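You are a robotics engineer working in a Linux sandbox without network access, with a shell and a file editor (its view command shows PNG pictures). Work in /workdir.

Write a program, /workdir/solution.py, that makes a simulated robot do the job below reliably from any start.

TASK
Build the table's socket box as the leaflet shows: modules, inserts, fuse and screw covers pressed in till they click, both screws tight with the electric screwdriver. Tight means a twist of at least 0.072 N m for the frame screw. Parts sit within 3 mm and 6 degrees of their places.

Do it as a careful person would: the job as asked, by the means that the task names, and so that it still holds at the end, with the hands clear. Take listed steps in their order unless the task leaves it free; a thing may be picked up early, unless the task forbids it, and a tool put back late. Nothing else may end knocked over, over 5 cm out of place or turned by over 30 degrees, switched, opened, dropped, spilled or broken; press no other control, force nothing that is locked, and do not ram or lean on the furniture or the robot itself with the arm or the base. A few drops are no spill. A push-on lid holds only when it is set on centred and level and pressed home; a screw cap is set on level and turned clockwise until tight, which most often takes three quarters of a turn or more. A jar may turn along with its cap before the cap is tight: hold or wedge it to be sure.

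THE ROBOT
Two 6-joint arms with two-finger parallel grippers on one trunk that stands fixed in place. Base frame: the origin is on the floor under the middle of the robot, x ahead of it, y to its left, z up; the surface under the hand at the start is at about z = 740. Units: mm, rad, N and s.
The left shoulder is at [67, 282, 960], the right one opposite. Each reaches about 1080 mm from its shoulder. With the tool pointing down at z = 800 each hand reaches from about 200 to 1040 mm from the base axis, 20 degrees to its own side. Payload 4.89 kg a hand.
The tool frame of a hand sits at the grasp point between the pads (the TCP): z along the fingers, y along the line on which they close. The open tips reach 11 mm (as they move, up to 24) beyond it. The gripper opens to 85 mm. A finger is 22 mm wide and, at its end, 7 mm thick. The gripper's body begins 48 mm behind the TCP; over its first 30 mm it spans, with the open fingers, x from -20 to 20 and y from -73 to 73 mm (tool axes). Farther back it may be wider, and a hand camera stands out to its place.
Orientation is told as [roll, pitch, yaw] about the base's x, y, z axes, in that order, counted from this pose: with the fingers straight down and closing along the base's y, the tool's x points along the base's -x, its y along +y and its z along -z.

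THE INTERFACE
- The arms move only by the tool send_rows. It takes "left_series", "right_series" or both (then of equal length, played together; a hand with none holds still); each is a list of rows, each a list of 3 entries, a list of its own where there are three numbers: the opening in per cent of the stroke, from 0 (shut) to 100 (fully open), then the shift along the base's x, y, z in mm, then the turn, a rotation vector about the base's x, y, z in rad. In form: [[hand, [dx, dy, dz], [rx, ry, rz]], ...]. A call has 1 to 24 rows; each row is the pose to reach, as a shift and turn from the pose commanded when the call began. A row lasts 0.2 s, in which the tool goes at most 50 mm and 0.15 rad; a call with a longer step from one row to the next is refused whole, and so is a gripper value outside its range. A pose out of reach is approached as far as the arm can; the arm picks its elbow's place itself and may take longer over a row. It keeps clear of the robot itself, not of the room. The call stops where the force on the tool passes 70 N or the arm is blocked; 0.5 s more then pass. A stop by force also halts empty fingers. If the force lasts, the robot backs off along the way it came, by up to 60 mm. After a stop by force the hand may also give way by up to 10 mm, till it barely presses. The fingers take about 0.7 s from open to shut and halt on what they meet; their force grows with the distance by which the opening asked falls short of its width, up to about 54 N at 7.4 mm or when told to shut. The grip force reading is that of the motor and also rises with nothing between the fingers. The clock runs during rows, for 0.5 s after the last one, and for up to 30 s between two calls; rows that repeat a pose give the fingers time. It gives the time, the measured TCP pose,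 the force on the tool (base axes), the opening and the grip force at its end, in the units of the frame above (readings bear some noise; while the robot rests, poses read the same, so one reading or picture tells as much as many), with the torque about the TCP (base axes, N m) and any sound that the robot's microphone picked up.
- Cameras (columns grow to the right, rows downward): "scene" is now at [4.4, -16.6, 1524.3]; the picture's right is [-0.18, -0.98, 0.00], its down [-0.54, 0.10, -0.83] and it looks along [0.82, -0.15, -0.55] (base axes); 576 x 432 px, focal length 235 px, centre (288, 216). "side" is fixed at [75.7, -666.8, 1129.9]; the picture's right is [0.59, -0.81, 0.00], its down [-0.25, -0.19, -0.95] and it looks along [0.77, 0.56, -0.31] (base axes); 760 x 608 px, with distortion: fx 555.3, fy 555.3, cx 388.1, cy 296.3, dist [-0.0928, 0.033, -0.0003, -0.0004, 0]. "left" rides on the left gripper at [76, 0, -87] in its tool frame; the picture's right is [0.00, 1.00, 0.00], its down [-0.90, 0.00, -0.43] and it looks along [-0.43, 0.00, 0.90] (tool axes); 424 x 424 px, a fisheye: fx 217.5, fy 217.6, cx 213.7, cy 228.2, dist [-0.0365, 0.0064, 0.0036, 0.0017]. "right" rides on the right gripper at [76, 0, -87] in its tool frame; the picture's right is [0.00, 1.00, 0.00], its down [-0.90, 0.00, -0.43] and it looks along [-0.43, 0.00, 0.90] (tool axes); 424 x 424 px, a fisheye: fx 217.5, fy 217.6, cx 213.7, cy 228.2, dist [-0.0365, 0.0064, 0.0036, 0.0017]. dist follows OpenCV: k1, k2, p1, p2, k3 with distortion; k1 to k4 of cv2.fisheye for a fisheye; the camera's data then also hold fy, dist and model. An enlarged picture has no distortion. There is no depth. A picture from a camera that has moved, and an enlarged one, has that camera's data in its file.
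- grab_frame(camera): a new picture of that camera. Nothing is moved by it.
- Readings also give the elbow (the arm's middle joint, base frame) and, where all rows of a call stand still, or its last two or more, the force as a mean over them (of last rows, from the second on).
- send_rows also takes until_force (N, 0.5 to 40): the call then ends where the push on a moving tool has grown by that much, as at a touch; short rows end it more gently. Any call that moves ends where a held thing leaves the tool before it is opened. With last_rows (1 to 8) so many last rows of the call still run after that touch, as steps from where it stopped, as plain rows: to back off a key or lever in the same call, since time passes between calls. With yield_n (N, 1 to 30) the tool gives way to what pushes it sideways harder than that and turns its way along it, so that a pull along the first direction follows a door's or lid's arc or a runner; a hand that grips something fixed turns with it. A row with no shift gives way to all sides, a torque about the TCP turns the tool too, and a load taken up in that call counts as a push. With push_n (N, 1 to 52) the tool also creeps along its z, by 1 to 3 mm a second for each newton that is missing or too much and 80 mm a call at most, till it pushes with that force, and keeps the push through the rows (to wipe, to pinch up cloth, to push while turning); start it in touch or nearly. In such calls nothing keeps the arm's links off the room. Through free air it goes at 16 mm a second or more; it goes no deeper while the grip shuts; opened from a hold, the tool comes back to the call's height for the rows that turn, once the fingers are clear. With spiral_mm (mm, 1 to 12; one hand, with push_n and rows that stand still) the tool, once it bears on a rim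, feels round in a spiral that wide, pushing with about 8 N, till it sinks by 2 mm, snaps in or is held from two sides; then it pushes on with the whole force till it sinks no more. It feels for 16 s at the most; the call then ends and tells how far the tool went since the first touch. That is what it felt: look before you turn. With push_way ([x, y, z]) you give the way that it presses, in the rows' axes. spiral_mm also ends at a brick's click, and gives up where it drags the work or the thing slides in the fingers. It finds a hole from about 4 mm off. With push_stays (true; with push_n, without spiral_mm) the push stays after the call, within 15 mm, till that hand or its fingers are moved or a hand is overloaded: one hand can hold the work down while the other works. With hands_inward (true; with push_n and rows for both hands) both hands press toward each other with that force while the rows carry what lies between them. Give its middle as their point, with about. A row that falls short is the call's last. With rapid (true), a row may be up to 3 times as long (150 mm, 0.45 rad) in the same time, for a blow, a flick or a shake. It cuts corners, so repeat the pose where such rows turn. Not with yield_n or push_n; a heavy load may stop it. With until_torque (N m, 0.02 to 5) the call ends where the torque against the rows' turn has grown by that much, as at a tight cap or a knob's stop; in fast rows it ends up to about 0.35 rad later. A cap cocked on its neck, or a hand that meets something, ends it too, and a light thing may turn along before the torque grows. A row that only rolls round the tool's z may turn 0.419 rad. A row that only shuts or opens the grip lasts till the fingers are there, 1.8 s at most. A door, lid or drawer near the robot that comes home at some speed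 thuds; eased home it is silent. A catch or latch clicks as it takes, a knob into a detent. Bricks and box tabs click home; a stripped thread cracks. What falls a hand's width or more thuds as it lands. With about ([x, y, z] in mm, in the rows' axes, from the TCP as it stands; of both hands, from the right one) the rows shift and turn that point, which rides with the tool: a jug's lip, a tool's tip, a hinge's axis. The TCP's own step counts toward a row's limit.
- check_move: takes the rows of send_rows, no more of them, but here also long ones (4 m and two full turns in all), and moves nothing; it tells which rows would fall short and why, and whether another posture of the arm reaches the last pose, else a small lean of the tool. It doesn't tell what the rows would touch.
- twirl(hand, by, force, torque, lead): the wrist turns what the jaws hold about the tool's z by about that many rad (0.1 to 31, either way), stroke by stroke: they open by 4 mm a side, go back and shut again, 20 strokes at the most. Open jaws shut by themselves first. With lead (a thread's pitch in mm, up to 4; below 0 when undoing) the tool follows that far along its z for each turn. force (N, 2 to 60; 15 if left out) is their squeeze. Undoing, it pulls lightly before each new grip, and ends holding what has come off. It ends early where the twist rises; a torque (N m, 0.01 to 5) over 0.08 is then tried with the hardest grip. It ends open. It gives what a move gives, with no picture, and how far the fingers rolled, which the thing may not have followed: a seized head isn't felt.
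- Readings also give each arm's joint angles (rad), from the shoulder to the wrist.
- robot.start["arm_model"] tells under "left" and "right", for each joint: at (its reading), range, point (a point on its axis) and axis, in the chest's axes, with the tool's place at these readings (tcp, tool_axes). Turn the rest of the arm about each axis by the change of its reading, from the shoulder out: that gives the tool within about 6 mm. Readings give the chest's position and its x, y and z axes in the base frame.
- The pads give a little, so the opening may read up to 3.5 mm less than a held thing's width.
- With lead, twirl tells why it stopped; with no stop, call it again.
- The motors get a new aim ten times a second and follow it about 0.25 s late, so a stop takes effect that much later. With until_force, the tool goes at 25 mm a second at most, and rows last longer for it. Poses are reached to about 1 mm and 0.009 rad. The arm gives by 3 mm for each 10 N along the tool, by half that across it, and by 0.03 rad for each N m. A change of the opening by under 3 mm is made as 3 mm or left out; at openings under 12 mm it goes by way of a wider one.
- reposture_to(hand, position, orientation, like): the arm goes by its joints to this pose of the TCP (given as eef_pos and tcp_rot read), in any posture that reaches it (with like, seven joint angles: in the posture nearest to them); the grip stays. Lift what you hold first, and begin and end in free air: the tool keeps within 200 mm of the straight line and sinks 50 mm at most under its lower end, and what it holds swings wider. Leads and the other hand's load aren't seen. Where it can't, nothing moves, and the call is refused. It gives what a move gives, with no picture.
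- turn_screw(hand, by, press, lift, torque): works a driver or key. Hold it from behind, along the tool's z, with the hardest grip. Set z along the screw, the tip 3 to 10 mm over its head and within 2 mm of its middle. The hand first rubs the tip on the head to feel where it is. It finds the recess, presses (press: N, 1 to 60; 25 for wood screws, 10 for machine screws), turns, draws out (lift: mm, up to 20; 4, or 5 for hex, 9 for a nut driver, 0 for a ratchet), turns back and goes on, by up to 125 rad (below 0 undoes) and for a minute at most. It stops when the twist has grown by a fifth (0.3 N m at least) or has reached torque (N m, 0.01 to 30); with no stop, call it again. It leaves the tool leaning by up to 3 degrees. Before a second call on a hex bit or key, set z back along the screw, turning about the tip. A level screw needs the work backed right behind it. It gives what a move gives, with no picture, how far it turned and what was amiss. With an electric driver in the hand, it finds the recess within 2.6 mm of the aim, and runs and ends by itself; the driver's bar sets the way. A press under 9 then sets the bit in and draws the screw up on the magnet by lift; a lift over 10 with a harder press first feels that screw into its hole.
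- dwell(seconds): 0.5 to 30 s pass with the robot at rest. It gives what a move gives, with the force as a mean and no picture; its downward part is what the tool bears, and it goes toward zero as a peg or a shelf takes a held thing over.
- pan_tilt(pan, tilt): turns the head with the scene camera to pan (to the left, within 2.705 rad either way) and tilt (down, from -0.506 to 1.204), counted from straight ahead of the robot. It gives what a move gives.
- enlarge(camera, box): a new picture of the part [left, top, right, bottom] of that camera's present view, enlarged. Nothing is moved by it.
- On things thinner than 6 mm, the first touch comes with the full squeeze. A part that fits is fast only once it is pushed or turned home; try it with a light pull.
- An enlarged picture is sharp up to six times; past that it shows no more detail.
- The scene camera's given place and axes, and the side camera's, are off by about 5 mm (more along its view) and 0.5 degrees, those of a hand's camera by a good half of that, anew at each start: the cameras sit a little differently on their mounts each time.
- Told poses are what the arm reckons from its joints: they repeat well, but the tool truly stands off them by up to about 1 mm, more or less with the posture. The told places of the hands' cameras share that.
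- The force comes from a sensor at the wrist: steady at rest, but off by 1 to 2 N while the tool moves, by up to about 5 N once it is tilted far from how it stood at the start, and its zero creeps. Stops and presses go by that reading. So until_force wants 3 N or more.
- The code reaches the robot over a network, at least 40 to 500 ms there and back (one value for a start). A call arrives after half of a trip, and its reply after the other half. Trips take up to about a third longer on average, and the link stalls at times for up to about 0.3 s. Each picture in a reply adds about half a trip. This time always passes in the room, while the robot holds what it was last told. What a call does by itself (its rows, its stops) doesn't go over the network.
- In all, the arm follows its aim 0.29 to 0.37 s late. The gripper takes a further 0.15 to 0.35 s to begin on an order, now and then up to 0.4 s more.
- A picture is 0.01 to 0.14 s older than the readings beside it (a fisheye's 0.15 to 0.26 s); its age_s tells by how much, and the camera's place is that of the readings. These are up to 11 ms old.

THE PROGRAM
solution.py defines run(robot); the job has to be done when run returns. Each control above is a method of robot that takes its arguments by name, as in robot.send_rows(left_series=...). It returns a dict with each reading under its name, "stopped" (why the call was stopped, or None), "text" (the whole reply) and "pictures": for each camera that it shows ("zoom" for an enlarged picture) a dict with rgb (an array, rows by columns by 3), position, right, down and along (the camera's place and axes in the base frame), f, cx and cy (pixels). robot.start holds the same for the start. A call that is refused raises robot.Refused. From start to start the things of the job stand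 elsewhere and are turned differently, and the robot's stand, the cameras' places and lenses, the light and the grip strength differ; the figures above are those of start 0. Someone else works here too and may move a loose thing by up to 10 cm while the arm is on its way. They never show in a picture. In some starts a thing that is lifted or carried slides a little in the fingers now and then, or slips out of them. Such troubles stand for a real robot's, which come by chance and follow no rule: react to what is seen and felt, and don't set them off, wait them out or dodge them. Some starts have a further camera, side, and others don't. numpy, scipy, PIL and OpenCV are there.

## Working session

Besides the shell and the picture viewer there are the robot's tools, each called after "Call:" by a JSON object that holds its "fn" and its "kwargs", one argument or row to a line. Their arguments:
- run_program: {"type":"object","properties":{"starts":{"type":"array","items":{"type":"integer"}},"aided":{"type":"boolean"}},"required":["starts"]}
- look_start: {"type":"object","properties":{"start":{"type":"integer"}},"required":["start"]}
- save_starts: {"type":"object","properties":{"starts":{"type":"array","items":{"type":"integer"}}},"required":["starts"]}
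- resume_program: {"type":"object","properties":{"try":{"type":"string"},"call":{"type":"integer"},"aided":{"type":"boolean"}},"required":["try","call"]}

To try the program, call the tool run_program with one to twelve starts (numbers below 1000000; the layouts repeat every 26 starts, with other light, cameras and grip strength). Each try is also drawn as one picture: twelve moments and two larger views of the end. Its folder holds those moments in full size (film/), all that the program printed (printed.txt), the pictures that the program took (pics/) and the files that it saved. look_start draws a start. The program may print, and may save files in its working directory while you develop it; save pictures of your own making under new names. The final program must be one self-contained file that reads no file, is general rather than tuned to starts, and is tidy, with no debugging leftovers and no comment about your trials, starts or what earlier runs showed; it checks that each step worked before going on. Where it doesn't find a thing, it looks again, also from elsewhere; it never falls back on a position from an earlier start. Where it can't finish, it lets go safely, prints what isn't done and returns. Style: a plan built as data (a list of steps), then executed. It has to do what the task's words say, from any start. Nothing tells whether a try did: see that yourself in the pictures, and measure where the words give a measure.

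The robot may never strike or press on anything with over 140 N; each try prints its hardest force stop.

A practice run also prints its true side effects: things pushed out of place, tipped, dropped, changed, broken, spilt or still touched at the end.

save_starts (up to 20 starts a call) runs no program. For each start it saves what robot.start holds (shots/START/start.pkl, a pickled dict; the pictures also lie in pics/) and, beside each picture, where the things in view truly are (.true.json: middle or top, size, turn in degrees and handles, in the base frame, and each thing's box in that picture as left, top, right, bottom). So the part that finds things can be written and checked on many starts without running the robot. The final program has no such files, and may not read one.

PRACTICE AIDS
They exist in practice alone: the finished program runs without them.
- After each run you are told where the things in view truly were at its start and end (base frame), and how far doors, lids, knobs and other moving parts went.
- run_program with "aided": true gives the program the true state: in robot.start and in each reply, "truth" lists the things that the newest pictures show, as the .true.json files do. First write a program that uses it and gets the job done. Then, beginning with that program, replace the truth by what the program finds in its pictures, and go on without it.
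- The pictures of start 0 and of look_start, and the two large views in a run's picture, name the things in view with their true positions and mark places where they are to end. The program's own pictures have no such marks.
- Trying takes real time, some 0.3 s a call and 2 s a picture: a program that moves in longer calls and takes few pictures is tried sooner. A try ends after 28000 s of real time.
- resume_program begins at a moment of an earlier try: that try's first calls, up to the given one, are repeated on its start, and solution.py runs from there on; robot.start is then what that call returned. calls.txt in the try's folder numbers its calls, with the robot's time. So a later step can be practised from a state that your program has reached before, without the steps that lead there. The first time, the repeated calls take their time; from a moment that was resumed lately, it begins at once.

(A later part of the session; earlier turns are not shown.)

```bash
cd /workdir; cat src/70_skills.py | head -c 29000
```

```text
# ----------------------------------------------------------------------------
# Handling: taking things, setting them down and lining them up
# ----------------------------------------------------------------------------

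HOVER = 6.0     # how high a part waits over its place while the camera lines it up


def highest(boxes):
    return boxes.corners()[..., 2].max()


def grips(opening, width):
    """Whether the fingers have shut on something of this width."""
    return abs(opening + 0.3 - width) < 1.2 + 0.02 * width


def photos_of(arm, thing, point, radius):
    """Pictures of a thing at the hand: of what lies round this point of it, or if it is large, of all that shows."""
    if thing.kind.shape.size < 100:
        return [arm.photo(point_of(thing.place, point), radius)]
    return [arm.photo(point_of(arm.tool, (x, 0, 25)), 70) for x in (0, 85)]


def take(bench, thing, move):
    """Takes the thing in the planned grasp and lifts it clear."""
    arm, grasp, shape = bench.arms[move.side], move.grasp, thing.kind.shape
    thing.put(move.source, thing.base)
    tool = thing.place @ grasp.tools
    thing.tried.append(tool)
    hover = highest(bench.whole(thing).boxes.moved(thing.place)) + HOVER - balls_floor(tool, grasp_balls(grasp.widths))
    bench.spread(arm, grasp.widths + SPARE)
    bench.travel(arm, shifted(tool, hover * Z))
    bench.confirm(thing, photos_of(arm, thing, shape.middle, shape.size / 2 + 8))
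    tool = thing.place @ grasp.tools
    arm.reach(shifted(tool, hover * Z))
    floor = balls_floor(tool, hand_balls(grasp.widths + SPARE)) - TABLE
    met = arm.touch(hover + (floor + 6) * (floor < 5), force=4)
    note(f"  take: touched {met and round(met + floor - tool[2, 3], 1)} floor {floor:.1f} force {arm.force.round(0)}", 2)
    if floor < 5 and met and abs(met + floor - tool[2, 3]) < 2:     # so near the table, its touch tells the height best
        thing.put(shifted(thing.place, (met + floor - tool[2, 3]) * Z))
        arm.reach(thing.place @ grasp.tools)
    elif met or floor < 5:
        thing.upset = True
        raise Trouble(f"the fingers did not get down to the {thing.name}")
    width = arm.grip(0)
    note(f"  take: width {width:.1f} force {arm.force.round(0)} seat {(inverse(arm.tool) @ thing.place - inverse(grasp.tools))[:3, 3].round(1)}", 2)
    if not (grips(width, grasp.widths) or move.rough and width > 2):
        thing.upset = True
        arm.grip(grasp.widths + SPARE)
        raise Trouble(f"the fingers missed the {thing.name}")
    lift = 10 + (thing.kind.sink if thing.base else 0)
    thing.base, thing.seat, thing.lodged, thing.ground, arm.held = arm, inverse(grasp.tools), False, TABLE, thing
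    arm.rise(lift, 5)


def see_held(bench, arm, pictures):
    """Finds how the held thing sits between the fingers, in which it may have slid."""
    thing = arm.held
    shape, views, before = bench.whole(thing), [View(picture, bench.boxes(thing)) for picture in pictures], thing.place
    place, support = locate_held(shape, before, views)
    note(f"  #{shot(f'held {thing.name} {support:.2f}', views[-1], shape, before, place)} held {support:.2f} {((place - before)[:3, 3] @ arm.tool[:3, :3]).round(1)} {np.degrees(turn_vector(place[:3, :3] @ before[:3, :3].T) @ arm.tool[:3, 1]):.1f} {true_of(arm, thing, place)}", 1 + (support > thing.kind.seen + 0.1 and gap(place, before)[0] < 1.5))
    if support < thing.kind.seen - 0.15:
        raise Trouble(f"the {thing.name} does not show between the fingers")
    thing.put(place, arm)


def let_go(bench, arm, base=None):
    thing, balls = arm.held, grasp_balls(round(arm.opening))
    thing.put(thing.place, base)
    arm.held = None
    arm.grip(arm.opening + SPARE)
    arm.rise(highest(bench.whole(thing).boxes.moved(thing.place)) + 2 * HOVER - balls_floor(arm.tool, balls))


def set_down(bench, arm, target):
    """Stands the held thing on the table."""
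    thing, over, shape = arm.held, shifted(target, 10 * Z), arm.held.kind.shape
    bench.travel(arm, over @ inverse(thing.seat))
    with suppress(Trouble):
        see_held(bench, arm, photos_of(arm, thing, shape.middle, shape.size / 2 + 10))
    arm.reach(over @ inverse(thing.seat), 5)
    touched = arm.feel(balls_floor(arm.tool, hand_balls(round(arm.opening))) - TABLE + 6, 1.2)
    note(f"  set down {touched} {thing.place[2, 3] - target[2, 3]:.1f}", 2)
    if not touched:
        raise Trouble(f"the {thing.name} did not come down on the table")
    let_go(bench, arm)
    thing.put(thing.kind.rested(thing.place))


def shove(bench, thing):
    """Pushes a thing that lies too near others out into the open, with the shut fingers; False if none gets behind it."""
    boxes, balls, body = bench.boxes(thing), hand_balls(0), thing.kind.shape.boxes.moved(thing.place).points(8)
    middle, slack, best = body.mean(0), 3 + 3 * thing.upset, (np.inf, None)
    for way in heading(np.radians(np.arange(0, 360, 15))):
        path = np.arange(0, 200, 10)[:, None] * way
        passing = boxes.distance(body + path[:, None]).min(1)
        path = path[np.minimum.accumulate(passing) > min(passing[0], 3) - 1.5]
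        room = (np.minimum(boxes.distance(middle + path + 20 * Z), bench.top.inland(middle + path))
                - 20 * remoteness(thing, shifted(thing.place, path)))
        steps = np.argmax(room - 0.15 * path @ way - 999 * (path @ way < 15))
        axes = leanings()[np.abs(np.sin(2 * np.arccos((leanings()[:, :, 1] @ way).clip(-1, 1)))) < 0.1]
        hands = balls[:, :3] @ axes.swapaxes(1, 2)
        floors = (hands[..., 2] - balls[:, 3]).min(1)
        low = hands[..., 2] - balls[:, 3] - floors[:, None] < body[:, 2].max() - TABLE
        back = np.where(low, hands @ way + balls[:, 3], -99).max(1) + ((middle - body) @ way).max() + slack
        aside = np.cross(way, Z)
        tools = pose(middle * (1, 1, 0) + (TABLE + 1.5 - floors)[:, None] * Z - back[:, None] * way
                     - (tip_length(0) * axes[:, :, 2] @ aside)[:, None] * aside, axes)
        for side in SIDES if steps > 1 else ():
            costs = pose_costs(side, shifted(tools, path[:steps + 1, None]), balls, boxes).max(0)
            costs += (0.15 * path[steps] @ way - room[steps]) / 20
            best = min(best, (costs.min(), (side, tools[costs.argmin()], path[steps])), key=lambda pair: pair[0])
    if best[1] is None:
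        return False
    side, tool, shift = best[1]
    note(f"shove {thing.name} {side} {shift.round(0)} cost {best[0]:.2f}")
    arm, hover = bench.arms[side], body[:, 2].max() - TABLE + HOVER
    bench.spread(arm, 0)
    bench.travel(arm, shifted(tool, hover * Z))
    if arm.touch(hover + 8, force=4) is None or arm.tool[2, 3] > tool[2, 3] + 1:
        raise Trouble(f"the fingers did not get down beside the {thing.name}")
    arm.rise(1)
    arm.line(shifted(arm.aim, shift + slack * unit(shift)), 5, until_force=10)
    thing.put(shifted(thing.place, (arm.tool - tool)[:3, 3] * (1, 1, 0) - slack * unit(shift)))
    thing.upset, thing.last = True, None
    arm.reach(shifted(arm.aim, -3 * unit(shift)))
    arm.rise(hover + HOVER)
    return True


def fetch(bench, thing, seat, base=None):
    """Gets the thing into a hand that can bring it to this seat on the base, or on the table.

    Gives that arm, and the seat as it is best turned for it.
    """
    if isinstance(thing.base, Arm):
        return thing.base, seat
    for attempt in range(6):
        known, goal = thing.base is not None or bench.inspect(thing), seat if base is None else base.place @ seat
        halt = thing.upset and attempt == 0 and (thing.lodged or thing.place[2, 2] < 0.9)     # to see it better in the open
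        move = (known and (plan_move(bench, thing, goal, 0, halt) or plan_move(bench, thing, goal, FALL))
                or (known or thing.ground > TABLE) and plan_tow(bench, thing))
        if not move:
            if not shove(bench, thing):
                make_room(bench, thing)
            continue
        note(f"{thing.name}: {describe(move)}")
        arm = bench.arms[move.side]
        take(bench, thing, move)
        if move.arrives:
            return arm, seat @ inverse(goal) @ move.target
        set_down(bench, arm, move.target)
        thing.upset |= move.rough
    raise Trouble(f"the {thing.name} can't be brought to its place")


def relocate(bench, thing, limit=900, kept=Boxes()):
    """Sets the thing down in a roomy place within this stretch, clear of what is kept; False if that can't be done.

    Small things make way for a large one.
    """
    shape, ways = thing.kind.shape, laid_along(thing, thing.kind.rests[:1], np.arange(-2, 3) * 0.1)
    small = [other for other in bench.movable() if other.kind.shape.size < 100 < shape.size]
    places, room = free_places(bench.top, thing.kind, ways, bench.boxes(thing, *small) + kept)
    crowding = [shape.boxes.distance(point_of(inverse(places), other.place[:3, 3])) < other.kind.shape.size / 2 + 15
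                for other in small]
    spare = limit - stretch_for(thing, places)
    unfit = (room < 10) | (spare < 15) | (thing.name == "housing") & (np.abs(places[..., 1, 3]) > 150)    # both arms work on it
    costs = (np.maximum(70 - spare, 0) + 2 * np.maximum(35 - room, 0) + np.where(unfit, np.inf, 0)
             + 40 * sum(crowding) + 0.3 * np.linalg.norm((places - thing.place)[..., :3, 3], axis=-1))
    best = np.unravel_index(costs.argmin(), costs.shape)
    note(f"relocate {thing.name} {stretch_for(thing, thing.place):.0f} > {stretch_for(thing, places[best]):.0f} at {places[best][:2, 3]} cost {costs.min():.0f} {[other.name for other, where in zip(small, crowding) if where[best]]}")
    possible = np.isfinite(costs[best]) and all(relocate(bench, other, kept=shape.boxes.moved(places[best]))
                                                for other, where in zip(small, crowding) if where[best])
    if not (possible and plan_move(bench, thing, places[best])):
        return False
    set_down(bench, *fetch(bench, thing, places[best]))
    return True


def make_room(bench, thing):
    """Takes away the nearest thing that keeps the hands from this one."""
    body = thing.kind.shape.boxes.moved(thing.place)
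    distances = {other: other.kind.shape.boxes.moved(other.place).distance(body.points()).min()
                 for other in bench.movable() if other is not thing}
    near = [other for other in sorted(distances, key=distances.get) if distances[other] < 50]
    if not any(relocate(bench, other, kept=body.grown(40)) for other in near):
        thing.upset = True
        raise Trouble(f"no hand gets at the {thing.name}")


def bring_near(bench, thing, limit):
    """Stands the thing upright where no arm has to stretch farther than the limit for it, unless it stands so."""
    if not bench.inspect(thing) or stretch_for(thing, thing.place) > limit or thing.place[2, 2] < 0.9:
        relocate(bench, thing, limit)
        if not bench.inspect(thing) or thing.place[2, 2] < 0.9:
            raise Trouble(f"the {thing.name} does not stand upright")


def choose_place(bench, housing):
    bring_near(bench, housing, 965)


def line_up(bench, arm, base, seat):
    """Holds the thing at this seat on the base, by what the hand's camera shows of both."""
    thing, root, shape = arm.held, base.root, arm.held.kind.shape
    bench.travel(arm, base.place @ seat @ inverse(thing.seat))
    for _ in range(4):
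        pictures = photos_of(arm, thing, -thing.kind.height(UPRIGHT) * Z, shape.size / 2 + 22)
        see_held(bench, arm, pictures)
        if np.mean(View(pictures[0], bench.boxes(thing)).tells(shape, thing.place) or 1) < thing.kind.told:
            thing.upset = True
            raise Trouble(f"the {thing.name} is held the wrong way round")
        bench.confirm(root, pictures, 4.0)
        if base is not root:
            sights = [(View(pictures[0], bench.boxes(base)), bench.whole(base))]
            place, _ = fit(sights, base.place, firmness(Z, 0.3, 0.5 / base.kind.shape.size, 0.05, 0.001), (5, 3, 2))
            note(f"  base {_:.2f} {(place - base.place)[:3, 3].round(1)}", 2)
            base.put(place, base.base)
        distance, angle = gap(base.place @ seat, thing.place)
        note(f"  line up {(base.place @ seat - thing.place)[:3, 3].round(2)} {angle:.3f}", 2)
        arm.reach(base.place @ seat @ inverse(thing.seat))
        if distance < 1.5 and angle < 0.02:
            return


def aim_bit(bench, arm, base, seat):
    """Holds the driver at this seat on the base. Its body hides the bit from the hand's camera,
    so a touch beside the place tells the bit's height, and the head's camera the rest."""
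    driver, root, ground, target = arm.held, base.root, base.base or base, base.place @ seat
    aside = math.copysign(13, (inverse(ground.place) @ target)[0, 3]) * ground.place[:3, 0]
    bench.travel(arm, shifted(target, aside + HOVER * Z) @ inverse(driver.seat))
    if arm.touch(35) is None:
        raise Trouble(f"the bit does not meet the {ground.name}")
    error = highest(ground.kind.shape.boxes) - (inverse(ground.place) @ driver.place)[2, 3]
    note(f"  bit height {error:.1f}")
    driver.put(shifted(driver.place, error * Z), arm)
    arm.reach(shifted(target, aside) @ inverse(driver.seat))
    arm.reach(target @ inverse(driver.seat))
    picture = bench.head.photo(target[:3, 3] + 20 * Z, arm)
    view = View(picture, bench.boxes(root))
    place, score = locate(bench.whole(root), root.place, [view], 24, 0.02, lift=0.1)
    note(f"  #{shot(f'head {root.name} {score:.2f}', view, bench.whole(root), root.place, place)} head {root.name} {score:.2f} {(place - root.place)[:3, 3].round(1)}", 1 + (score > 0.6))
    picture.place = shifted(picture.place, (target - place @ inverse(root.place) @ target)[:3, 3])
    place, support = locate(driver.kind.shape, driver.place, [View(picture)], 10, 0, lift=0.1)
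    note(f"  #{shot(f'head driver {support:.2f}', View(picture), driver.kind.shape, driver.place, place)} head driver {support:.2f} {(place - driver.place)[:3, 3].round(1)} {(1000 * turn_vector(place[:3, :3] @ driver.place[:3, :3].T)).round(0)}", 1)
    if min(score, support) > 0.5:       # else the arm is in the view, and the bit has to feel its way
        driver.put(shifted(driver.place, (place - driver.place)[:3, 3]), arm)
        arm.reach(target @ inverse(driver.seat))


def find_hole(bench, arm, stand, seat):
    """Dips the driver's bit into the hole in its stand, trying spot after spot round this seat."""
    aim_bit(bench, arm, stand, seat)
    start = arm.aim
    for nudge in sorted(grid([X, Y], 10, 5), key=lambda nudge: np.linalg.norm(nudge * (1, 1.3, 0))):
        arm.reach(shifted(start, nudge))
        met = arm.touch(HOVER + 4)
        note(f"  hole {nudge[:2]} {met and round(start[2, 3] - HOVER - met, 1)}")
        if met is None or met < start[2, 3] - HOVER - 2.5:
            return
    raise Trouble("the bit does not find the hole in its stand")


# ----------------------------------------------------------------------------
# Assembling: putting parts in, pressing them home and driving the screws
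# ----------------------------------------------------------------------------

def put_in(bench, thing, base, seat):
    """Puts the thing into its place on the base, as far as it goes lightly."""
    kind = thing.kind
    if thing.base is base and not thing.lodged:
        return
    thing.upset |= thing.lodged
    arm, seat = fetch(bench, thing, shifted(seat, (kind.sink - kind.guided) * Z), base)
    seat = shifted(seat, (kind.guided - kind.sink) * Z)
    (find_hole if thing.name == "driver" else line_up)(bench, arm, base, shifted(seat, (kind.sink + HOVER) * Z))

    def sunk():
        return kind.sink - (inverse(base.place @ seat) @ thing.place)[2, 3]

    depths = np.arange(1, kind.sink - sunk() + 2, 0.5)
    room = clearance(arm.side, shifted(arm.tool, -depths[:, None] * Z), grasp_balls(round(arm.opening)), bench.boxes(thing))
    deepest = sunk() + depths[np.argmax(np.append(room, 0) < 1) - 1]
    arm.heard = ""
    arm.feel(deepest - sunk())
    note(f"  in: touched {bool(arm.stopped)} sunk {sunk():.1f} of {deepest:.1f} force {arm.force.round(0)} {arm.heard}")
    for feeling in ({}, {"spiral_mm": 3}, {"spiral_mm": 6}):
        before = -np.inf
        while before + 1 < sunk() < kind.sure + 1 and "snap" not in arm.heard:
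            before = sunk()
            was = arm.tool  # dev
            arm.push(8, **feeling)
            note(f"  push {feeling.get('spiral_mm', 0)}: sunk {sunk():.1f} moved {(arm.tool - was)[:3, 3].round(1)} {(arm.stopped or '')[30:60]} {arm.heard}")
    if not (kind.sure < sunk() < kind.sink + 6 or "snap" in arm.heard):
        raise Trouble(f"the {thing.name} does not go in")
    if kind.springs:
        for force in itertools.takewhile(lambda _: "snap" not in arm.heard, (20, 30, 40)):
            arm.push(force)
            note(f"  push hard {force}: sunk {sunk():.1f} {arm.force} {arm.heard}")
        arm.push(3)     # takes the load off again
    thing.clicked = "snap" in arm.heard
    standing = shifted(seat, (kind.sink - sunk()) * Z)
    base.root.put(shifted(base.root.place, (thing.place - base.place @ standing)[:3, 3] * (1, 1, 0)))
    let_go(bench, arm, base)
    thing.seat = standing if kind.tops else seat


def finger_on(bench, thing, point):
    """An arm and its pose for pressing with the finger tips on this point of the thing."""
    balls, axes = hand_balls(thing.kind.pressing), thing.place[:3, :3] @ leanings()
    tips = balls[:28, :3] @ axes.swapaxes(1, 2)
    low = tips[..., 2] < tips[..., 2].min(1, keepdims=True) + 0.5
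    touch = (tips * low[..., None]).sum(1) / low.sum(1)[:, None] - 1.5 * Z
    tools = pose(point_of(thing.place, point) - touch, axes)
    square = np.abs(leanings()[:, :2, 1]).max(1) > 0.99
    costs = {arm: pose_costs(side, shifted(tools, 2.5 * Z), balls, bench.boxes(), 2) + np.where(square, 0, np.inf)
             + 0.1 * (arm.aim[0, 3] < 500) + 0.05 * np.abs(Posture(side, tools).roll - Posture(side, arm.aim).roll)
             for side, arm in bench.arms.items()}
    arm = min(costs, key=lambda arm: costs[arm].min())
    if not np.isfinite(costs[arm].min()):
        raise Trouble(f"no finger gets to the {thing.name}")
    return arm, tools[costs[arm].argmin()]


def press(bench, thing, seat):
    """Presses the thing home with the finger tips, ever harder, till it clicks or is down."""
    kind, standing = thing.kind, thing.seat[2, 3] - seat[2, 3]
    home = shifted(thing.seat, -standing * Z)
    for point in kind.tops:
        thing.seat = home
        arm, tool = finger_on(bench, thing, point)
        thing.seat = shifted(home, standing * Z)
        over = highest(kind.shape.boxes) - point[2] + kind.sink + HOVER
        bench.spread(arm, kind.pressing)
        bench.travel(arm, shifted(tool, over * Z))
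        arm.heard = ""
        touched = arm.feel(over + 6)
        height, force = arm.tool[2, 3] - tool[2, 3], 0  # dev
        first = height  # dev
        height = arm.tool[2, 3] - tool[2, 3]
        for force in (20, 30, 40, 52) if touched and height < max(standing, 0) + 4 else ():
            arm.push(force)
            height = arm.tool[2, 3] - tool[2, 3]
            thing.clicked |= "snap" in arm.heard
            if height < 1.5 and (thing.clicked or not kind.clicks):
                break
        note(f"  press {arm.side} lean {np.degrees(np.arccos(min(1, -tool[2, 2]))):.0f}: first {first:.1f}, at {touched and force} N {height:.1f} {arm.force.round(0)} {arm.heard}")
        arm.reach(shifted(tool, over * Z))
        if not touched:
            thing.lose()
            raise Trouble(f"the {thing.name} is not in its place")
        if height > 2.2 or kind.clicks and not thing.clicked:
            thing.seat, thing.lodged, thing.upset = shifted(home, height / len(kind.tops) * Z), height > kind.sink / 2, False
            raise Trouble(f"the {thing.name} does not go home")
    thing.seat = home


def fit_in(bench, thing, base, seat):
    put_in(bench, thing, base, seat)
    press(bench, thing, seat)


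def nip(bench, insert):
    """Takes an insert that lies loose in a pocket by its top edge, with the finger tips on the carrier's face.

    Gives the arm, and how far the insert stood out of the pocket.
    """
    carrier, options = insert.base, []
    spot, rim = insert.seat[:3, 3] * (1, 1, 0), carrier.kind.tops[0]
    for side, hold, sign in itertools.product(SIDES, insert.kind.holds[:2], (1, -1)):
        seat = pose(spot + rim + tip_length(hold.width) * Z, tool_axes(sign * hold.closing, -Z))
        cost = pose_costs(side, shifted(carrier.place @ seat, 3 * Z)[None], grasp_balls(hold.width), bench.boxes(insert))[0]
        options.append((cost + 0.2 * hold.closing[0] + 0.2 * (bench.arms[side].aim[0, 3] < 500), side, hold.width, seat))
    cost, side, width, seat = min(options, key=lambda option: option[0])
    if not np.isfinite(cost):
        raise Trouble(f"no hand gets at the {insert.name}")
    arm, over = bench.arms[side], max(insert.seat[2, 3] + insert.kind.tops[0][2] - rim[2], CATCH) + HOVER
    bench.spread(arm, 0)
    bench.travel(arm, shifted(carrier.place @ seat, over * Z))
    insert.seat = pose(spot + rim + CATCH * Z - insert.kind.tops[0], insert.seat[:3, :3])
    bench.confirm(carrier, photos_of(arm, carrier, rim, 40))
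    for _ in range(3):
        levels = []
        for opening in (0, width + 5):
            arm.reach(shifted(carrier.place @ seat, over * Z))
            arm.grip(opening)
            levels.append((arm.touch(over + 5, 1.0) or np.nan) - tip_length(arm.opening))
        height, over = levels[0] - levels[1], CATCH + HOVER
        note(f"  nip {side} w{width} stands {height:.2f} face {levels[1] - point_of(carrier.place, rim)[2]:.1f}")
        if not height > 1.5:
            insert.lose()
            raise Trouble(f"the {insert.name} is not in the {carrier.name}")
        if grips(arm.grip(0), width):
            insert.put(arm.tool @ inverse(seat) @ shifted(insert.seat, (height - CATCH) * Z), arm)
            arm.held = insert
            if arm.line(shifted(arm.aim, (insert.kind.sink + HOVER) * Z), 4) and grips(arm.opening, width):
                return arm, height
            insert.base, insert.seat, arm.held = carrier, pose(spot + rim + CATCH * Z - insert.kind.tops[0]), None
            arm.grip(width + 5)
    raise Trouble(f"the {insert.name} does not come out of the {carrier.name}")


def find_left_pocket(bench, carrier):
    """Tells the carrier's pockets apart, which look alike: an insert comes to rest higher in its own, on the catch."""
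    insert = bench[LEFT_INSERTS[carrier.name]]
    if insert.base is not carrier:
        bring_near(bench, carrier, 905)
    put_in(bench, insert, carrier, pose((-POCKET_X, 0, 12)))
    arm, height = nip(bench, insert)
    carrier.put(carrier.place @ carrier.kind.alike()[int(height < CATCH)])
    carrier.keyed = 0.2 < abs(height - CATCH) < 1.5
    set_down(bench, arm, nearest_stop(bench, arm))
    if not carrier.keyed:
        raise Trouble(f"the pockets of the {carrier.name} can't be told apart")


def fit_carrier(bench, carrier, base, seat):
    if not carrier.keyed:
        find_left_pocket(bench, carrier)
    fit_in(bench, carrier, base, seat)


def driver_over(screw):
    """The driver's poses over the screw's head, at every heading."""
    return pose(point_of(screw.place, (SCREW_TOP + HOVER) * Z)) @ screw.kind.alike()


def take_driver(bench, driver):
    """Takes the driver from its stand, in a grasp with which the arm gets to both screws."""
    grasps, boxes = grasps_of(driver.kind), bench.boxes(driver)
    stages = [driver.place[None], shifted(driver.place, driver.kind.sink * Z)[None]]
    stages += [driver_over(bench[name]) for name in ("screw 1", "screw 2")]
    costs = {side: 4 * grasps.costs + repeats(driver, driver.place @ grasps.tools)
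             + sum(grasp_costs(side, places, grasps, boxes).min(0) for places in stages) for side in SIDES}
    side = min(costs, key=lambda side: costs[side].min())
    if not np.isfinite(costs[side].min()):
        raise Trouble("no arm gets both to the driver and to the screws")
    move = Move(side, grasps[costs[side].argmin()], driver.place, driver.place, True, costs[side].min())
    note(f"driver: {describe(move)}")
    take(bench, driver, move)


def draw_out(arm, free_force, free_torque):
    """Lifts the bit out of a screw. The twist that is left clamps it there, so the hand yields to that while it pulls lightly."""
    lowest = arm.tool[2, 3]
    for k in range(30):
        pull, twist = (free_force - arm.force)[2], (arm.torque - free_torque)[2]
        note(f"    draw {arm.tool[2, 3] - lowest:.1f} pull {pull:.1f} twist {twist:.2f}", 2)
        if arm.tool[2, 3] > lowest + RECESS and pull < 2.5:
            return
        lift, spin = np.clip(0.45 * (4.5 + k / 10 - pull), -1, 5), np.clip(0.025 * twist, -0.008, 0.008)
        arm.line(twisted(arm.aim, np.concatenate([lift * Z, spin * Z]), arm.aim[:3, 3]))
    raise Trouble("the bit sticks in the screw")


def tighten(bench, screw, base, seat):
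    """Presses the driver's bit into the screw. That starts the motor, and its clutch clicks once the screw is tight."""
    driver = bench["driver"]
    put_in(bench, screw, base, shifted(seat, THREAD * Z))       # in case that it has fallen out
    if not isinstance(driver.base, Arm):
        take_driver(bench, driver)
    arm, places = driver.base, driver_over(screw)
    tools = places @ inverse(driver.seat)
    costs = (pose_costs(arm.side, tools, grasp_balls(round(arm.opening)), bench.boxes(driver))
             + 0.1 * np.abs(Posture(arm.side, tools).roll - Posture(arm.side, arm.aim).roll))
    hover = inverse(screw.place) @ places[costs.argmin()]
    aim_bit(bench, arm, screw, hover)
    spots = grid([X, Y], 10, 0.5)       # where the recess may be; the head's camera tells least about the way ahead
    odds = prior = np.exp(-((spots / (4, 2.5, 1)) ** 2).sum(1) / 2) + 0.005
    for _ in range(14):
        nudge = max(spots, key=lambda spot: odds @ (np.linalg.norm(spots - spot, axis=1) < 2.05))
        over = shifted(screw.place @ hover, nudge)
        arm.reach(over @ inverse(driver.seat))
        arm.heard, free = "", (arm.force, arm.torque)
        arm.touch(HOVER + 13, 0.8)
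        offset = driver.place[:3, 3] - point_of(screw.place, SCREW_TOP * Z)
        away, depth = np.linalg.norm((spots - offset)[:, :2], axis=1), -offset[2]
        for _ in range(5 if 1 < depth < 7.3 else 0):
            arm.push(12, rows=8)
            if "click" in arm.heard:
                break
        height = driver.place[2, 3] - point_of(base.place @ seat, (SCREW_TOP - RECESS) * Z)[2]
        note(f"  tighten nudge {nudge[:2]} at {offset[:2].round(1)} depth {depth:.1f} height {height:.1f} {arm.heard} {arm.force}")
        odds = odds * np.where(away > 4.3 if depth > 3.5 else (away > 1.8) & (away < 6), 1, 0.04)
        if depth < -1.2:        # the driver has slid down between the fingers
            driver.put(shifted(driver.place, depth * Z), arm)
            odds = prior
        draw_out(arm, *free)
        arm.reach(over @ inverse(driver.seat))
        if "click" in arm.heard and abs(height) < 2.5:
            screw.seat = shifted(screw.seat, (seat - screw.seat)[2, 3] * Z)
            return
        if depth > 11:
            screw.lose()
            raise Trouble(f"the {screw.name} is not in its hole")
    raise Trouble(f"the {screw.name} does not tighten")


def empty_hand(bench, arm):
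    """Lifts the hand out of a trouble, and puts down what it still holds."""
    for rank in range(4):
        thing = arm.held
        if thing and arm.grip(0) < min(hold.width for hold in thing.kind.holds) / 2:
            arm.held = None
            thing.lose()
        with suppress(Trouble):
            arm.rise(30 if arm.tool[2, 3] < TABLE + 150 else 0)
            if arm.held is bench["driver"]:
                put_in(bench, arm.held, bench["stand"], DRIVER_SEAT)
            elif arm.held:
                set_down(bench, arm, nearest_stop(bench, arm, rank))
        if not arm.held:
            return
    raise Trouble(f"the {arm.held.name} can't be put down")
```

```bash
cd /workdir; cat src/70_skills.py | tail -c +29001; cat src/80_plan.py; cat src/50_motion.py
```

```text
# ----------------------------------------------------------------------------
# The plan
# ----------------------------------------------------------------------------

@dataclass
class Step:
    """One step of the job: a skill, the thing that it works on, and where on which other thing that belongs."""
    skill: callable
    thing: str
    base: str = None
    seat: np.ndarray = None

    def __str__(self):
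        return f"{self.skill.__name__.replace('_', ' ')} the {self.thing}"

    def perform(self, bench):
        self.skill(bench, bench[self.thing], *([bench[self.base], self.seat] if self.base else []))


PLAN = [
    Step(choose_place, "housing"),
    Step(fit_in, "inlet", "housing", pose((-SLOT_X, 0, 7), turn(math.pi * Z))),
    Step(fit_in, "grommet", "housing", pose((SLOT_X, 0, 7))),
    Step(fit_in, "switch", "housing", pose((BAYS[0], 0, 10))),
    Step(fit_in, "mains 1", "housing", pose((BAYS[1], 0, 10))),
    Step(fit_in, "mains 2", "housing", pose((BAYS[2], 0, 10))),
    Step(fit_in, "charger", "housing", pose((BAYS[3], 0, 10))),
    Step(fit_carrier, "grey carrier", "housing", pose((BAYS[4], 0, 10))),
    Step(fit_carrier, "beige carrier", "housing", pose((BAYS[5], 0, 10))),
    Step(fit_in, "fuse", "switch", pose((FUSE_X, 0, 14))),
    Step(fit_in, "blue insert", "grey carrier", pose((-POCKET_X, 0, 12))),
    Step(fit_in, "yellow insert", "grey carrier", pose((POCKET_X, 0, 12))),
    Step(fit_in, "purple insert", "beige carrier", pose((-POCKET_X, 0, 12))),
    Step(fit_in, "green insert", "beige carrier", pose((POCKET_X, 0, 12))),
    Step(fit_in, "frame", "housing", pose((0, 0, 25.5))),
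    Step(put_in, "screw 1", "frame", pose((-SCREW_X, 0, THREAD - 0.3))),
    Step(put_in, "screw 2", "frame", pose((SCREW_X, 0, THREAD - 0.3))),
    Step(tighten, "screw 1", "frame", pose((-SCREW_X, 0, -0.3))),
    Step(tighten, "screw 2", "frame", pose((SCREW_X, 0, -0.3))),
    Step(put_in, "driver", "stand", DRIVER_SEAT),
    Step(fit_in, "cover 1", "frame", pose((-SCREW_X, 0, 10.5))),
    Step(fit_in, "cover 2", "frame", pose((SCREW_X, 0, 10.5))),
]
OFFSETS = (0, 0, 60, -60, 30, -30)     # from how far aside the table is looked over, at each attempt


def carry_out(bench, step):
    """Does the step; after a trouble, with emptied hands and a new look at the table, it tries again."""
    for attempt, offset in enumerate(OFFSETS):
        try:
            if attempt or bench.top is None:
                for arm in bench.arms.values():
                    empty_hand(bench, arm)
                bench.survey(offset)
            step.perform(bench)
            return True
        except Trouble as trouble:
            print(f"{step}: {trouble}")
    return False


def withdraw(bench, arm):
    """Takes the hand away, empty. What can't be put in a proper place is lowered till it bears, and let go there."""
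    with suppress(Trouble):
        empty_hand(bench, arm)
    with suppress(Trouble):
        if arm.held:
            arm.feel(arm.tool[2, 3] - TABLE, 3)
            let_go(bench, arm)
        bench.park(arm)


def run(robot):
    bench, steps = Bench(robot), list(PLAN)
    while steps and carry_out(bench, steps[0]):
        steps.pop(0)
    for arm in bench.arms.values():
        withdraw(bench, arm)
    print("Not done: " + "; ".join(map(str, steps)) if steps else "The socket box is built.")


# ----------------------------------------------------------------------------
# Moving clear of things
# ----------------------------------------------------------------------------

ROOM_HALF_WIDTH = 770.0


def balls_floor(tool, balls):
    """The height of the hand's lowest point."""
    return (apply(tool, balls[:, :3])[..., 2] - balls[:, 3]).min(-1)


def gaps(centres, radii, boxes):
    """For each set of balls, how near it comes to a box, to the table or to the room's sides."""
    if not centres.size:
        return np.zeros(centres.shape[:-2])
    nearest = np.minimum(centres[..., 2] - TABLE, ROOM_HALF_WIDTH - np.abs(centres[..., 1]))
    limit = (nearest - radii).min(-1, keepdims=True).clip(0, 36) + radii
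    return (np.minimum(nearest, boxes.near(centres, limit.max()).distance(centres, limit)) - radii).min(-1)


def clearance(side, tools, balls, boxes):
    """How near the arm comes to things at each tool pose; minus infinity where it doesn't reach."""
    posture = Posture(side, tools)
    ok, out = posture.ok, np.full(len(tools), -np.inf)
    out[ok] = np.minimum(gaps(apply(tools[ok], balls[:, :3]), balls[:, 3], boxes),
                         gaps(posture.centres[ok], posture.radii, boxes))
    return out


def strides(tools):
    """The shifts and the angles from each of these poses to the next."""
    turns = turn_vector(tools[1:, :3, :3] @ tools[:-1, :3, :3].swapaxes(1, 2))
    return np.diff(tools[:, :3, 3], axis=0), np.linalg.norm(turns, axis=1)


def lowered(side, tools, balls, boxes):
    """The same way, but no higher than it has to be: what falls from low down does not bounce far."""
    room, free = np.zeros(len(tools)), np.pad(np.ones(len(tools) - 2, bool), 1)
    for drop in range(5, 150, 5):
        free &= balls_floor(tools, balls) - drop > TABLE + 22
        free[free] = clearance(side, shifted(tools[free], -drop * Z), balls, boxes) > 12
        room[free] = drop
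    shifts, angles = strides(tools)
    along = np.pad(np.linalg.norm(shifts[:, :2], axis=1) + 60 * angles, (1, 0)).cumsum()
    heights = (tools[:, 2, 3] - room - 0.8 * np.abs(along[:, None] - along)).max(1)
    return shifted(tools, np.minimum(heights - tools[:, 2, 3], 0)[:, None] * Z)


def paced(side, tools, balls, boxes):
    """Rows along this way, which are shorter where things are near."""
    shifts, angles = strides(tools)
    pace = np.clip(1.2 * clearance(side, tools[1:], balls, boxes), 10, 42)
    time = np.pad(np.maximum(np.linalg.norm(shifts, axis=1) / pace, angles / 0.115), (1, 0)).cumsum()
    return tools[np.searchsorted(time, np.linspace(0, time[-1], math.ceil(time[-1]) + 1)[1:-1])]


def route(side, start, goal, balls, boxes, laden, vias):
    """Rows that lead to the goal clear of everything, and if they can, over the vias.

    A laden hand keeps low; an empty one keeps above things that may have been moved.
    """
    ends = np.stack([start, goal])
    rolls, room = Posture(side, ends).roll, clearance(side, ends, balls, boxes).clip((-40, -3), 12)
    turning = abs(rolls[1] - rolls[0]) + np.linalg.norm(goal[:3, 2] - start[:3, 2])
    feet, rises = ends[:, :2, 3], (0, 12, 25, 45, 70, 110, 160, 230, 300)
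    homeward = unit((ARM_BASE * [1, SIDES[side], 1] - ends[:, :3, 3]) * [1, 1, 0])
    pulls = [(0, 0)] + [pair for pull in (25, 70, 150, 260) for pair in ((pull, pull), (pull, 0), (0, pull))]
    detours = [(rise, [*lead, *vias, feet[1]]) for rise in rises[:5] for lead in ([], feet[:1]) if len(vias)]
    for veer in (0, 0.8, -0.8, 1.6, -1.6):
        ways = sorted(itertools.product(rises, pulls[veer != 0:]), key=lambda way: way[0] + 1.2 * max(way[1]))
        detours += [(rise, feet + np.array(pull)[:, None] * homeward @ turn(veer * Z)[:, :2]) for rise, pull in ways]
    for narrow, (rise, stations) in itertools.product((0, 60), detours):
        level = max(ends[:, 2, 3].min(), TABLE + 90 * (not laden)) + rise
        over = np.column_stack([stations, np.full(len(stations), level)])
        over[[0, -1], 2] = np.maximum(ends[:, 2, 3], level)
        corners = np.stack([start[:3, 3], *over, goal[:3, 3]])
        lengths = np.linalg.norm(np.diff(corners, axis=0), axis=1) + 1e-3
        lengths[1:-1] *= 1 + 120 * turning / lengths[1:-1].sum()
        marks = np.concatenate([[0], lengths.cumsum()])
        along = np.linspace(0, marks[-1], int(marks[-1] / 4) + 2)
        share = np.interp(along, marks[[1, -2]], (0, 1))
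        places = np.stack([np.interp(along, marks, column) for column in corners.T], 1)
        tools = rolled_tools(side, places, start[:3, 2] + share[:, None] * (goal[:3, 2] - start[:3, 2]),
                             rolls[0] + share * (rolls[1] - rolls[0]))
        widening = 0.15 * np.maximum(along - narrow, 0)
        wanted = np.minimum(np.minimum(room[0] + widening, room[1] + widening[::-1]), 12) - 1 - narrow / 60
        check = (along > 8) if not Posture(side, start).ok else along >= 0
        if all((clearance(side, tools[check][::k], balls, boxes) >= wanted[check][::k]).all() for k in (5, 1)):
            return [*paced(side, lowered(side, tools, balls, boxes) if laden else tools, balls, boxes), goal, goal]
    return None


@lru_cache(None)
def leanings():
    """Tool axes in every direction, upright or leaning about the fingers' closing line."""
    yaws, tilts = np.radians(np.arange(0, 360, 15)), np.radians(np.arange(-45, 61, 15))
    return (turn(yaws[:, None] * Z)[:, None] @ turn(tilts[:, None] * Y) @ DOWN).reshape(-1, 3, 3)
```

```bash
cd /workdir; cat src/60_grasp.py; cat dev/r2.py; cat dev/r3.py
```

```text
# ----------------------------------------------------------------------------
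# Choosing grasps. A part that can't be taken straight to its place is set down
# on the way, turned over or within the other arm's reach, and is taken anew
# ----------------------------------------------------------------------------

SPARE = 8.0         # how much wider than a part the fingers open to take it or to let it go
FALL = 6.0          # how high over the table a part may be let go, where the fingers can't bring it lower
REGRASP_COST, FITTING_CARE = 1.2, 2.0


@dataclass
class Grasps:
    """Many grasps of one part: the tool's poses in the part's frame, the widths, and how poor each is."""
    tools: np.ndarray
    widths: np.ndarray
    costs: np.ndarray

    def __getitem__(self, which):
        return Grasps(self.tools[which], self.widths[which], self.costs[which])


@lru_cache(None)
def grasp_balls(width):
    return np.vstack([hand_balls(width + SPARE), hand_balls(width)[:28]])


def clear_of(shape, rows):
    """Those grasps, each a row of tool pose, width and cost, in which the open hand stays clear of the shape."""
    grasps = Grasps(*map(np.array, zip(*rows)))
    room = [(shape.boxes.distance(apply(tool, balls[:, :3])) - balls[:, 3]).min()
            for tool, balls in zip(grasps.tools, (hand_balls(width + SPARE) for width in grasps.widths))]
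    return grasps[np.array(room) > 1.5]


@lru_cache(None)
def grasps_of(kind):
    """All grasps of a part. A long one that is held near an end is best held with the camera over that end."""
    rows = []
    for hold in kind.holds:
        face = np.array(list(itertools.product(*(np.arange(a, b + 0.5) for a, b in zip(hold.low, hold.high)))))
        middle, square = face.mean(0), np.cross(hold.closing, X if hold.closing[1] else Y)
        for sign, angle in itertools.product((1, -1), np.radians(np.arange(0, 360, 15))):
            axes = tool_axes(sign * hold.closing, turn(angle * hold.closing) @ square)
            across, _, along = ((face - middle) @ axes).T
            tips = along.min() + np.arange(3, 36, 0.5)
            for aside in (0, -3.5, 3.5, -7, 7):
                beyond = np.hypot(np.maximum(np.abs(across - aside) - 7, 0), np.maximum(along - tips[:, None] + 4, 0))
                shares = (beyond < 3.6).sum(1) / hold.area
                for share in (share for share in (0.65, 0.82, 1.0) if share <= shares.max()):
                    reach = tips[np.argmax(shares >= share)] - tip_length(hold.width)
                    rows.append((pose(middle + axes @ (aside, 0, reach), axes), hold.width,
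                                 hold.cost + 2 * (1 - share) ** 2 + 0.01 * abs(aside) + (axes[0, 0] * middle[0] < -20)))
    return clear_of(kind.shape, rows)


def pinches_of(thing):
    """Rough grasps of a part as it lies: from any side, the fingers shut on whatever sticks out at its middle.

    A long part is pinched anywhere along one of its bars.
    """
    shape, rows = thing.kind.shape, []
    bars = [(point_of(box, x * X), Boxes(box, half)) for box, half in zip(shape.boxes.poses, shape.boxes.halves)
            for x in range(-100, 101, 25) if half[0] > 100]
    ways = thing.place[:3, :3].T @ laid_along(thing, [UPRIGHT], [0])[0] @ leanings()
    for (centre, bulk), axes in itertools.product(bars or [(shape.middle, shape.boxes)], ways):
        across = (bulk.corners() - centre) @ axes[:, 1]
        width, middle = 2 * math.ceil(np.ptp(across) / 2), (across.min() + across.max()) / 2
        rows += [(pose(centre + axes @ (aside, middle, depth - tip_length(width)), axes), width,
                  0.02 * (width + abs(centre[0])) + 0.05 * abs(aside) + 1.5 / depth)
                 for aside in (0, -4, 4, -8, 8) for depth in (2, 5, 9) if width <= STROKE - SPARE]
    return clear_of(shape, rows)


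def pose_costs(side, tools, balls, boxes, care=1.0):
    """How awkward each tool pose is: leaning, far off, near other things; infinite if it won't do."""
    costs, lean = np.full(tools.shape[:-2], np.inf), np.arccos(-tools[..., 2, 2].clip(-1, 1))
    fair = (lean < 1.1) & (np.abs(tools[..., 2, 1]) < 0.2)
    fair[fair] = Posture(side, shifted(tools[fair], 35 * Z)).ok
    room = clearance(side, tools[fair], balls, boxes.grown(1.0))
    posture = Posture(side, shifted(tools[fair], 35 * Z))
    limits = np.maximum(posture.stretch - MAX_STRETCH + 10, 0) / 5 + np.maximum(np.abs(posture.roll) - MAX_ROLL + 0.15, 0) * 12
    glance = np.maximum(0.75 - tools[fair][:, 2, :3] @ (0.6, 0, -0.8), 0)
    costs[fair] = np.where(room > 0.4, care * (0.5 * lean[fair] ** 2 + 2 * glance ** 2) + 0.6 / (room.clip(0, 15) + 1)
                           + 0.3 * (np.maximum(posture.stretch - 770, 0) / 38) ** 2 + limits
                           + 0.02 * np.abs(posture.roll) + 2 * np.abs(tools[fair][:, 2, 1]), np.inf)
    return costs


def grasp_costs(side, places, grasps, boxes, care=1.0):
    """The cost of each grasp (last index) on a part at each of the places."""
    costs = np.empty(places.shape[:-2] + grasps.widths.shape)
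    for width in np.unique(grasps.widths):
        which = grasps.widths == width
        tools = places[..., None, :, :] @ grasps.tools[which]
        costs[..., which] = pose_costs(side, tools, grasp_balls(width), boxes, care)
    return costs


@dataclass
class Move:
    """One arm takes a part from the source to the target, which is its goal or a stop on the way."""
    side: str
    grasp: Grasps
    source: np.ndarray
    target: np.ndarray
    arrives: bool
    cost: float
    rough: bool = False     # whether the part may turn in the fingers as they shut


def laid_along(thing, rests, yaws):
    """The axes of the thing in these ways of lying, turned by these angles from its heading."""
    way = thing.place[:3, int(abs(thing.place[2, 0]) > 0.7)]
    return [turn((math.atan2(way[1], way[0]) + yaw) * Z) @ rest for rest in rests for yaw in yaws]


def free_places(top, kind, ways, boxes):
    """Where a thing can lie on the table with these axes, and how much room it has there."""
    cells = np.stack(np.meshgrid(*map(np.arange, top.CELLS), indexing="ij"), -1)
    ground = np.dstack([top.ORIGIN + top.CELL * cells, np.full(top.CELLS, TABLE + 5)])
    room = np.minimum(boxes.distance(ground), top.inland(ground))
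    spots = ground[55:240:8, 160:600:8].reshape(-1, 3)
    places = np.array([pose(spots + (kind.height(axes) - 5) * Z, axes) for axes in ways])
    corners = kind.shape.boxes.corners().reshape(-1, 3)
    bulk = Boxes.between(corners.min(0), corners.max(0)).points(24)
    under = (apply(places, bulk)[..., :2] - top.ORIGIN) / top.CELL
    return places, look_up(room[None], 0, under[..., ::-1]).min(-1)


def better_rests(thing):
    """The ways in which the thing may be set down, so that it is no farther from upright than now."""
    rests = thing.kind.rests[:3]
    return [rest for rest in rests if rest is rests[0] or rest[2, 2] > max(thing.place[2, 2] - 0.8, -0.5)]


def stretch_for(thing, places):
    """How far an arm has to stretch for the farthest part of the thing, at each of these places."""
    points = np.abs(apply(places, thing.kind.shape.boxes.points(40))[..., :2])
    return np.linalg.norm(points - np.abs(ARM_BASE[:2]), axis=-1).max(-1, initial=0)


def remoteness(thing, places):
    """The cost of leaving the thing at each of these places: the farther out, the fewer grasps get at it."""
    return np.maximum(stretch_for(thing, places) - 850, 0) / 60


def exposure(bench, places):
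    """The cost of handling a part at each of these places: near the table's edge, it may fall off."""
    return 0.5 * (1 - bench.top.inland(places[..., :3, 3]) / BOUNCE).clip(0, 1)


def stops_on_the_way(bench, thing, *other_rests):
    """Poses in which the part may be set down: the roomiest in each square of the table."""
    ways = laid_along(thing, [*better_rests(thing), *other_rests], np.arange(12) * math.tau / 12)
    places, room = free_places(bench.top, thing.kind, ways, bench.boxes(thing))
    squares = (places[0, :, :2, 3] // (90, 110)) @ (100, 1)
    stops = []
    for square, (turned, free) in itertools.product(set(squares), zip(places, room)):
        free = np.where(squares == square, free, 0)
        stops += [turned[free.argmax()]] if free.max() > 12 else []
    return np.reshape(stops, (-1, 4, 4))


def nearest_stop(bench, arm, rank=0):
    """Where the arm can set down what it holds with the least effort; with a rank, the place that comes after so many."""
    thing = arm.held
    stops = (stops_on_the_way(bench, thing)[:, None] @ thing.kind.alike()).reshape(-1, 4, 4)
    tools = stops @ inverse(thing.seat)
    costs = (pose_costs(arm.side, shifted(tools, 3 * Z), grasp_balls(round(arm.opening)), bench.boxes(thing))
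             + np.linalg.norm(tools[:, :3, 3] - arm.tool[:3, 3], axis=1) / 1000 + remoteness(thing, stops)
             + exposure(bench, stops))
    for _ in range(rank if costs.size else 0):
        costs += 2 * (np.linalg.norm((stops - stops[costs.argmin()])[:, :2, 3], axis=1) < 90)
    if not np.isfinite(costs.min(initial=np.inf)):
        raise Trouble(f"there is no place to set the {thing.name} down")
    return stops[costs.argmin()]


def best_of_each(costs, grasps):
    """The best grasp from each of the best directions."""
    order = [k for k in np.argsort(costs) if np.isfinite(costs[k])]
    _, first = np.unique(grasps.tools[order, :3, :3].round(2).reshape(-1, 9) + 0.0, axis=0, return_index=True)
    return np.array(order, int)[np.sort(first)[:14]]


def repeats(thing, tools):
    """The cost of going for the thing once more in a way that has been tried."""
    return sum(0.6 * (np.abs(tools - tool)[..., :3, :].max(-2) < (0.2, 0.2, 0.2, 40)).all(-1) for tool in thing.tried)


def plan_move(bench, thing, goal, fall=0.0, halt=False):
    """The first of the moves that bring the thing to its goal, or None.

    At a stop on the way, the thing may be let go `fall` mm over the table. With `halt`, it must make a stop.
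    """
    kind, boxes, grasps = thing.kind, bench.boxes(thing), grasps_of(thing.kind)
    sources, goals = thing.place @ thing.alike(), goal @ thing.alike()
    taking = np.array([grasp_costs(side, sources, grasps, boxes) + grasps.costs for side in SIDES])
    taking += repeats(thing, sources[:, None] @ grasps.tools)
    giving = np.array([grasp_costs(side, goals, grasps, boxes, FITTING_CARE) + grasps.costs for side in SIDES])
    direct = giving.min(1)
    onward = direct.copy()      # for each arm and grasp, the cost from having the part in hand to the end
    if halt or (taking.min(1) + direct).min() > REGRASP_COST + 0.5:
        stops, lifts = stops_on_the_way(bench, thing), sorted({0, fall})
        bare = np.array([[pose([700, -400, TABLE + kind.height(rest) + lift], turn(yaw * Z) @ rest) for yaw in (0, 1.6, 3.1, 4.7)]
                         for rest in better_rests(thing) for lift in lifts])
        stages = [taking.min((0, 1)), *(grasp_costs("right", bare, grasps, Boxes()).min(1) + grasps.costs), direct.min(0)]
        few = np.unique(np.concatenate([best_of_each(a + b, grasps) for a, b in itertools.combinations(stages, 2)]))
        costs = np.array([[grasp_costs(side, shifted(stops, lift * Z), grasps[few], boxes.grown(2)) + grasps.costs[few]
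                           for side in SIDES] for lift in lifts])
        stops, resuming, halting = shifted(stops, fall * Z), costs[0], costs[-1]
        detour = sum(np.linalg.norm(stops[:, :3, 3] - end[:3, 3], axis=1) for end in (thing.place, goal)) / 3000
        detour += exposure(bench, stops)
        for _ in range(3 if halting.size else 0):
            from_stop = (resuming + onward[:, None, few]).min((0, 2)) + detour + REGRASP_COST
            by_stop = halting + from_stop[:, None]
            onward[:, few] = np.minimum(direct[:, few], by_stop.min(1))
        if halt and halting.size:
            onward[:], onward[:, few] = np.inf, by_stop.min(1)
    total = taking.min(1) + onward
    if not np.isfinite(total.min()):
        return None
    arm, k = np.unravel_index(total.argmin(), total.shape)
    arrives = onward[arm, k] == direct[arm, k]
    target = goals[giving[arm, :, k].argmin()] if arrives else stops[by_stop[arm, :, few.searchsorted(k)].argmin()]
    return Move(list(SIDES)[arm], grasps[k], sources[taking[arm, :, k].argmin()], target, arrives, total.min())


def plan_tow(bench, thing):
    """A move that takes a small or a lodged thing out into the open in a rough pinch, or None."""
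    if not thing.lodged and (thing.kind.shape.size > 100 or thing.base):
        return None
    pinches, boxes, moves = pinches_of(thing), bench.boxes(thing), []
    stops = shifted(stops_on_the_way(bench, thing, thing.place[:3, :3]), FALL * Z)
    leaving = (remoteness(thing, stops) + 2 - boxes.distance(stops[:, :3, 3]) / 35 - 0.4 * stops[:, 2, :3] @ thing.kind.rests[0][2]
               + np.linalg.norm(stops[:, :3, 3] - thing.place[:3, 3], axis=1) / 1000)
    for side in SIDES:
        taking = grasp_costs(side, thing.place, pinches, boxes) + pinches.costs + repeats(thing, thing.place @ pinches.tools)
        few = best_of_each(taking, pinches)
        costs = taking[few] + grasp_costs(side, stops, pinches[few], boxes.grown(5)) + leaving[:, None]
        if np.isfinite(costs.min(initial=np.inf)):
            stop, k = np.unravel_index(costs.argmin(), costs.shape)
            moves.append(Move(side, pinches[few[k]], thing.place, stops[stop], False, costs.min(), rough=True))
    return min(moves, key=lambda move: move.cost, default=None)
VERBOSE=1
def run(robot):
    b=restore(robot,RUN,CK) if RUN else Bench(Counting(robot))
    if 'FIX' in globals(): exec(FIX)
    for k,st in list(enumerate(PLAN))[FROM:UPTO]:
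        if b.top is not None: checkpoint(b,f'{k} {st}')
        if not carry_out(b,st): print('FAILED at',k,st); break
    else: print('ALL DONE')
    for arm in b.arms.values():
        withdraw(b, arm)
    checkpoint(b,'end')
def drop(b, name, spot, yaw, height):
    """dev only: lets a part fall over the housing"""
    t=b[name]; h=b['housing']
    for k in range(3):
        try:
            if k:
                for a in b.arms.values(): empty_hand(b,a)
                b.survey()
            axes=turn(yaw*Z)@(t.kind.rests[0])
            arm,seat=fetch(b,t,pose((*spot,32+t.kind.height(axes)+height),axes),h)
            b.travel(arm,h.place@seat@inverse(t.seat))
            arm.grip(arm.opening+14); arm.held=None; t.lose(); arm.rise(40)
            note(f'DROP {name} {t.last[:3,3].round()}',0); return
        except Trouble as e: print('drop',e)
def recover(b,name):
    t=b[name]
    for k in range(4):
        try:
            for a in b.arms.values(): empty_hand(b,a)
            b.survey((0,0,60,-60)[k])
            note(f'  state {t.seat is not None and t.place[:3,3].round()} ground {t.ground} lodged {t.lodged}',0)
            if t.lodged or t.ground>TABLE:
                t.upset|=t.lodged
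                arm,seat=fetch(b,t,PLAN[STEP].seat@pose((0,0,20)),b[PLAN[STEP].base]); 
                set_down(b,arm,nearest_stop(b,arm))
            b.inspect(t)
            print('recovered',name,t.place[:3,3].round()); return True
        except Trouble as e: print('recover',e)
def run(robot):
    b=restore(robot,RUN,CK)
    for d in DROPS:
        checkpoint(b,f'drop {d}')
        drop(b,*d)
        checkpoint(b,f'dropped {d}')
        if not recover(b,d[0]): break
    for arm in b.arms.values(): withdraw(b, arm)
    checkpoint(b,'end')
```

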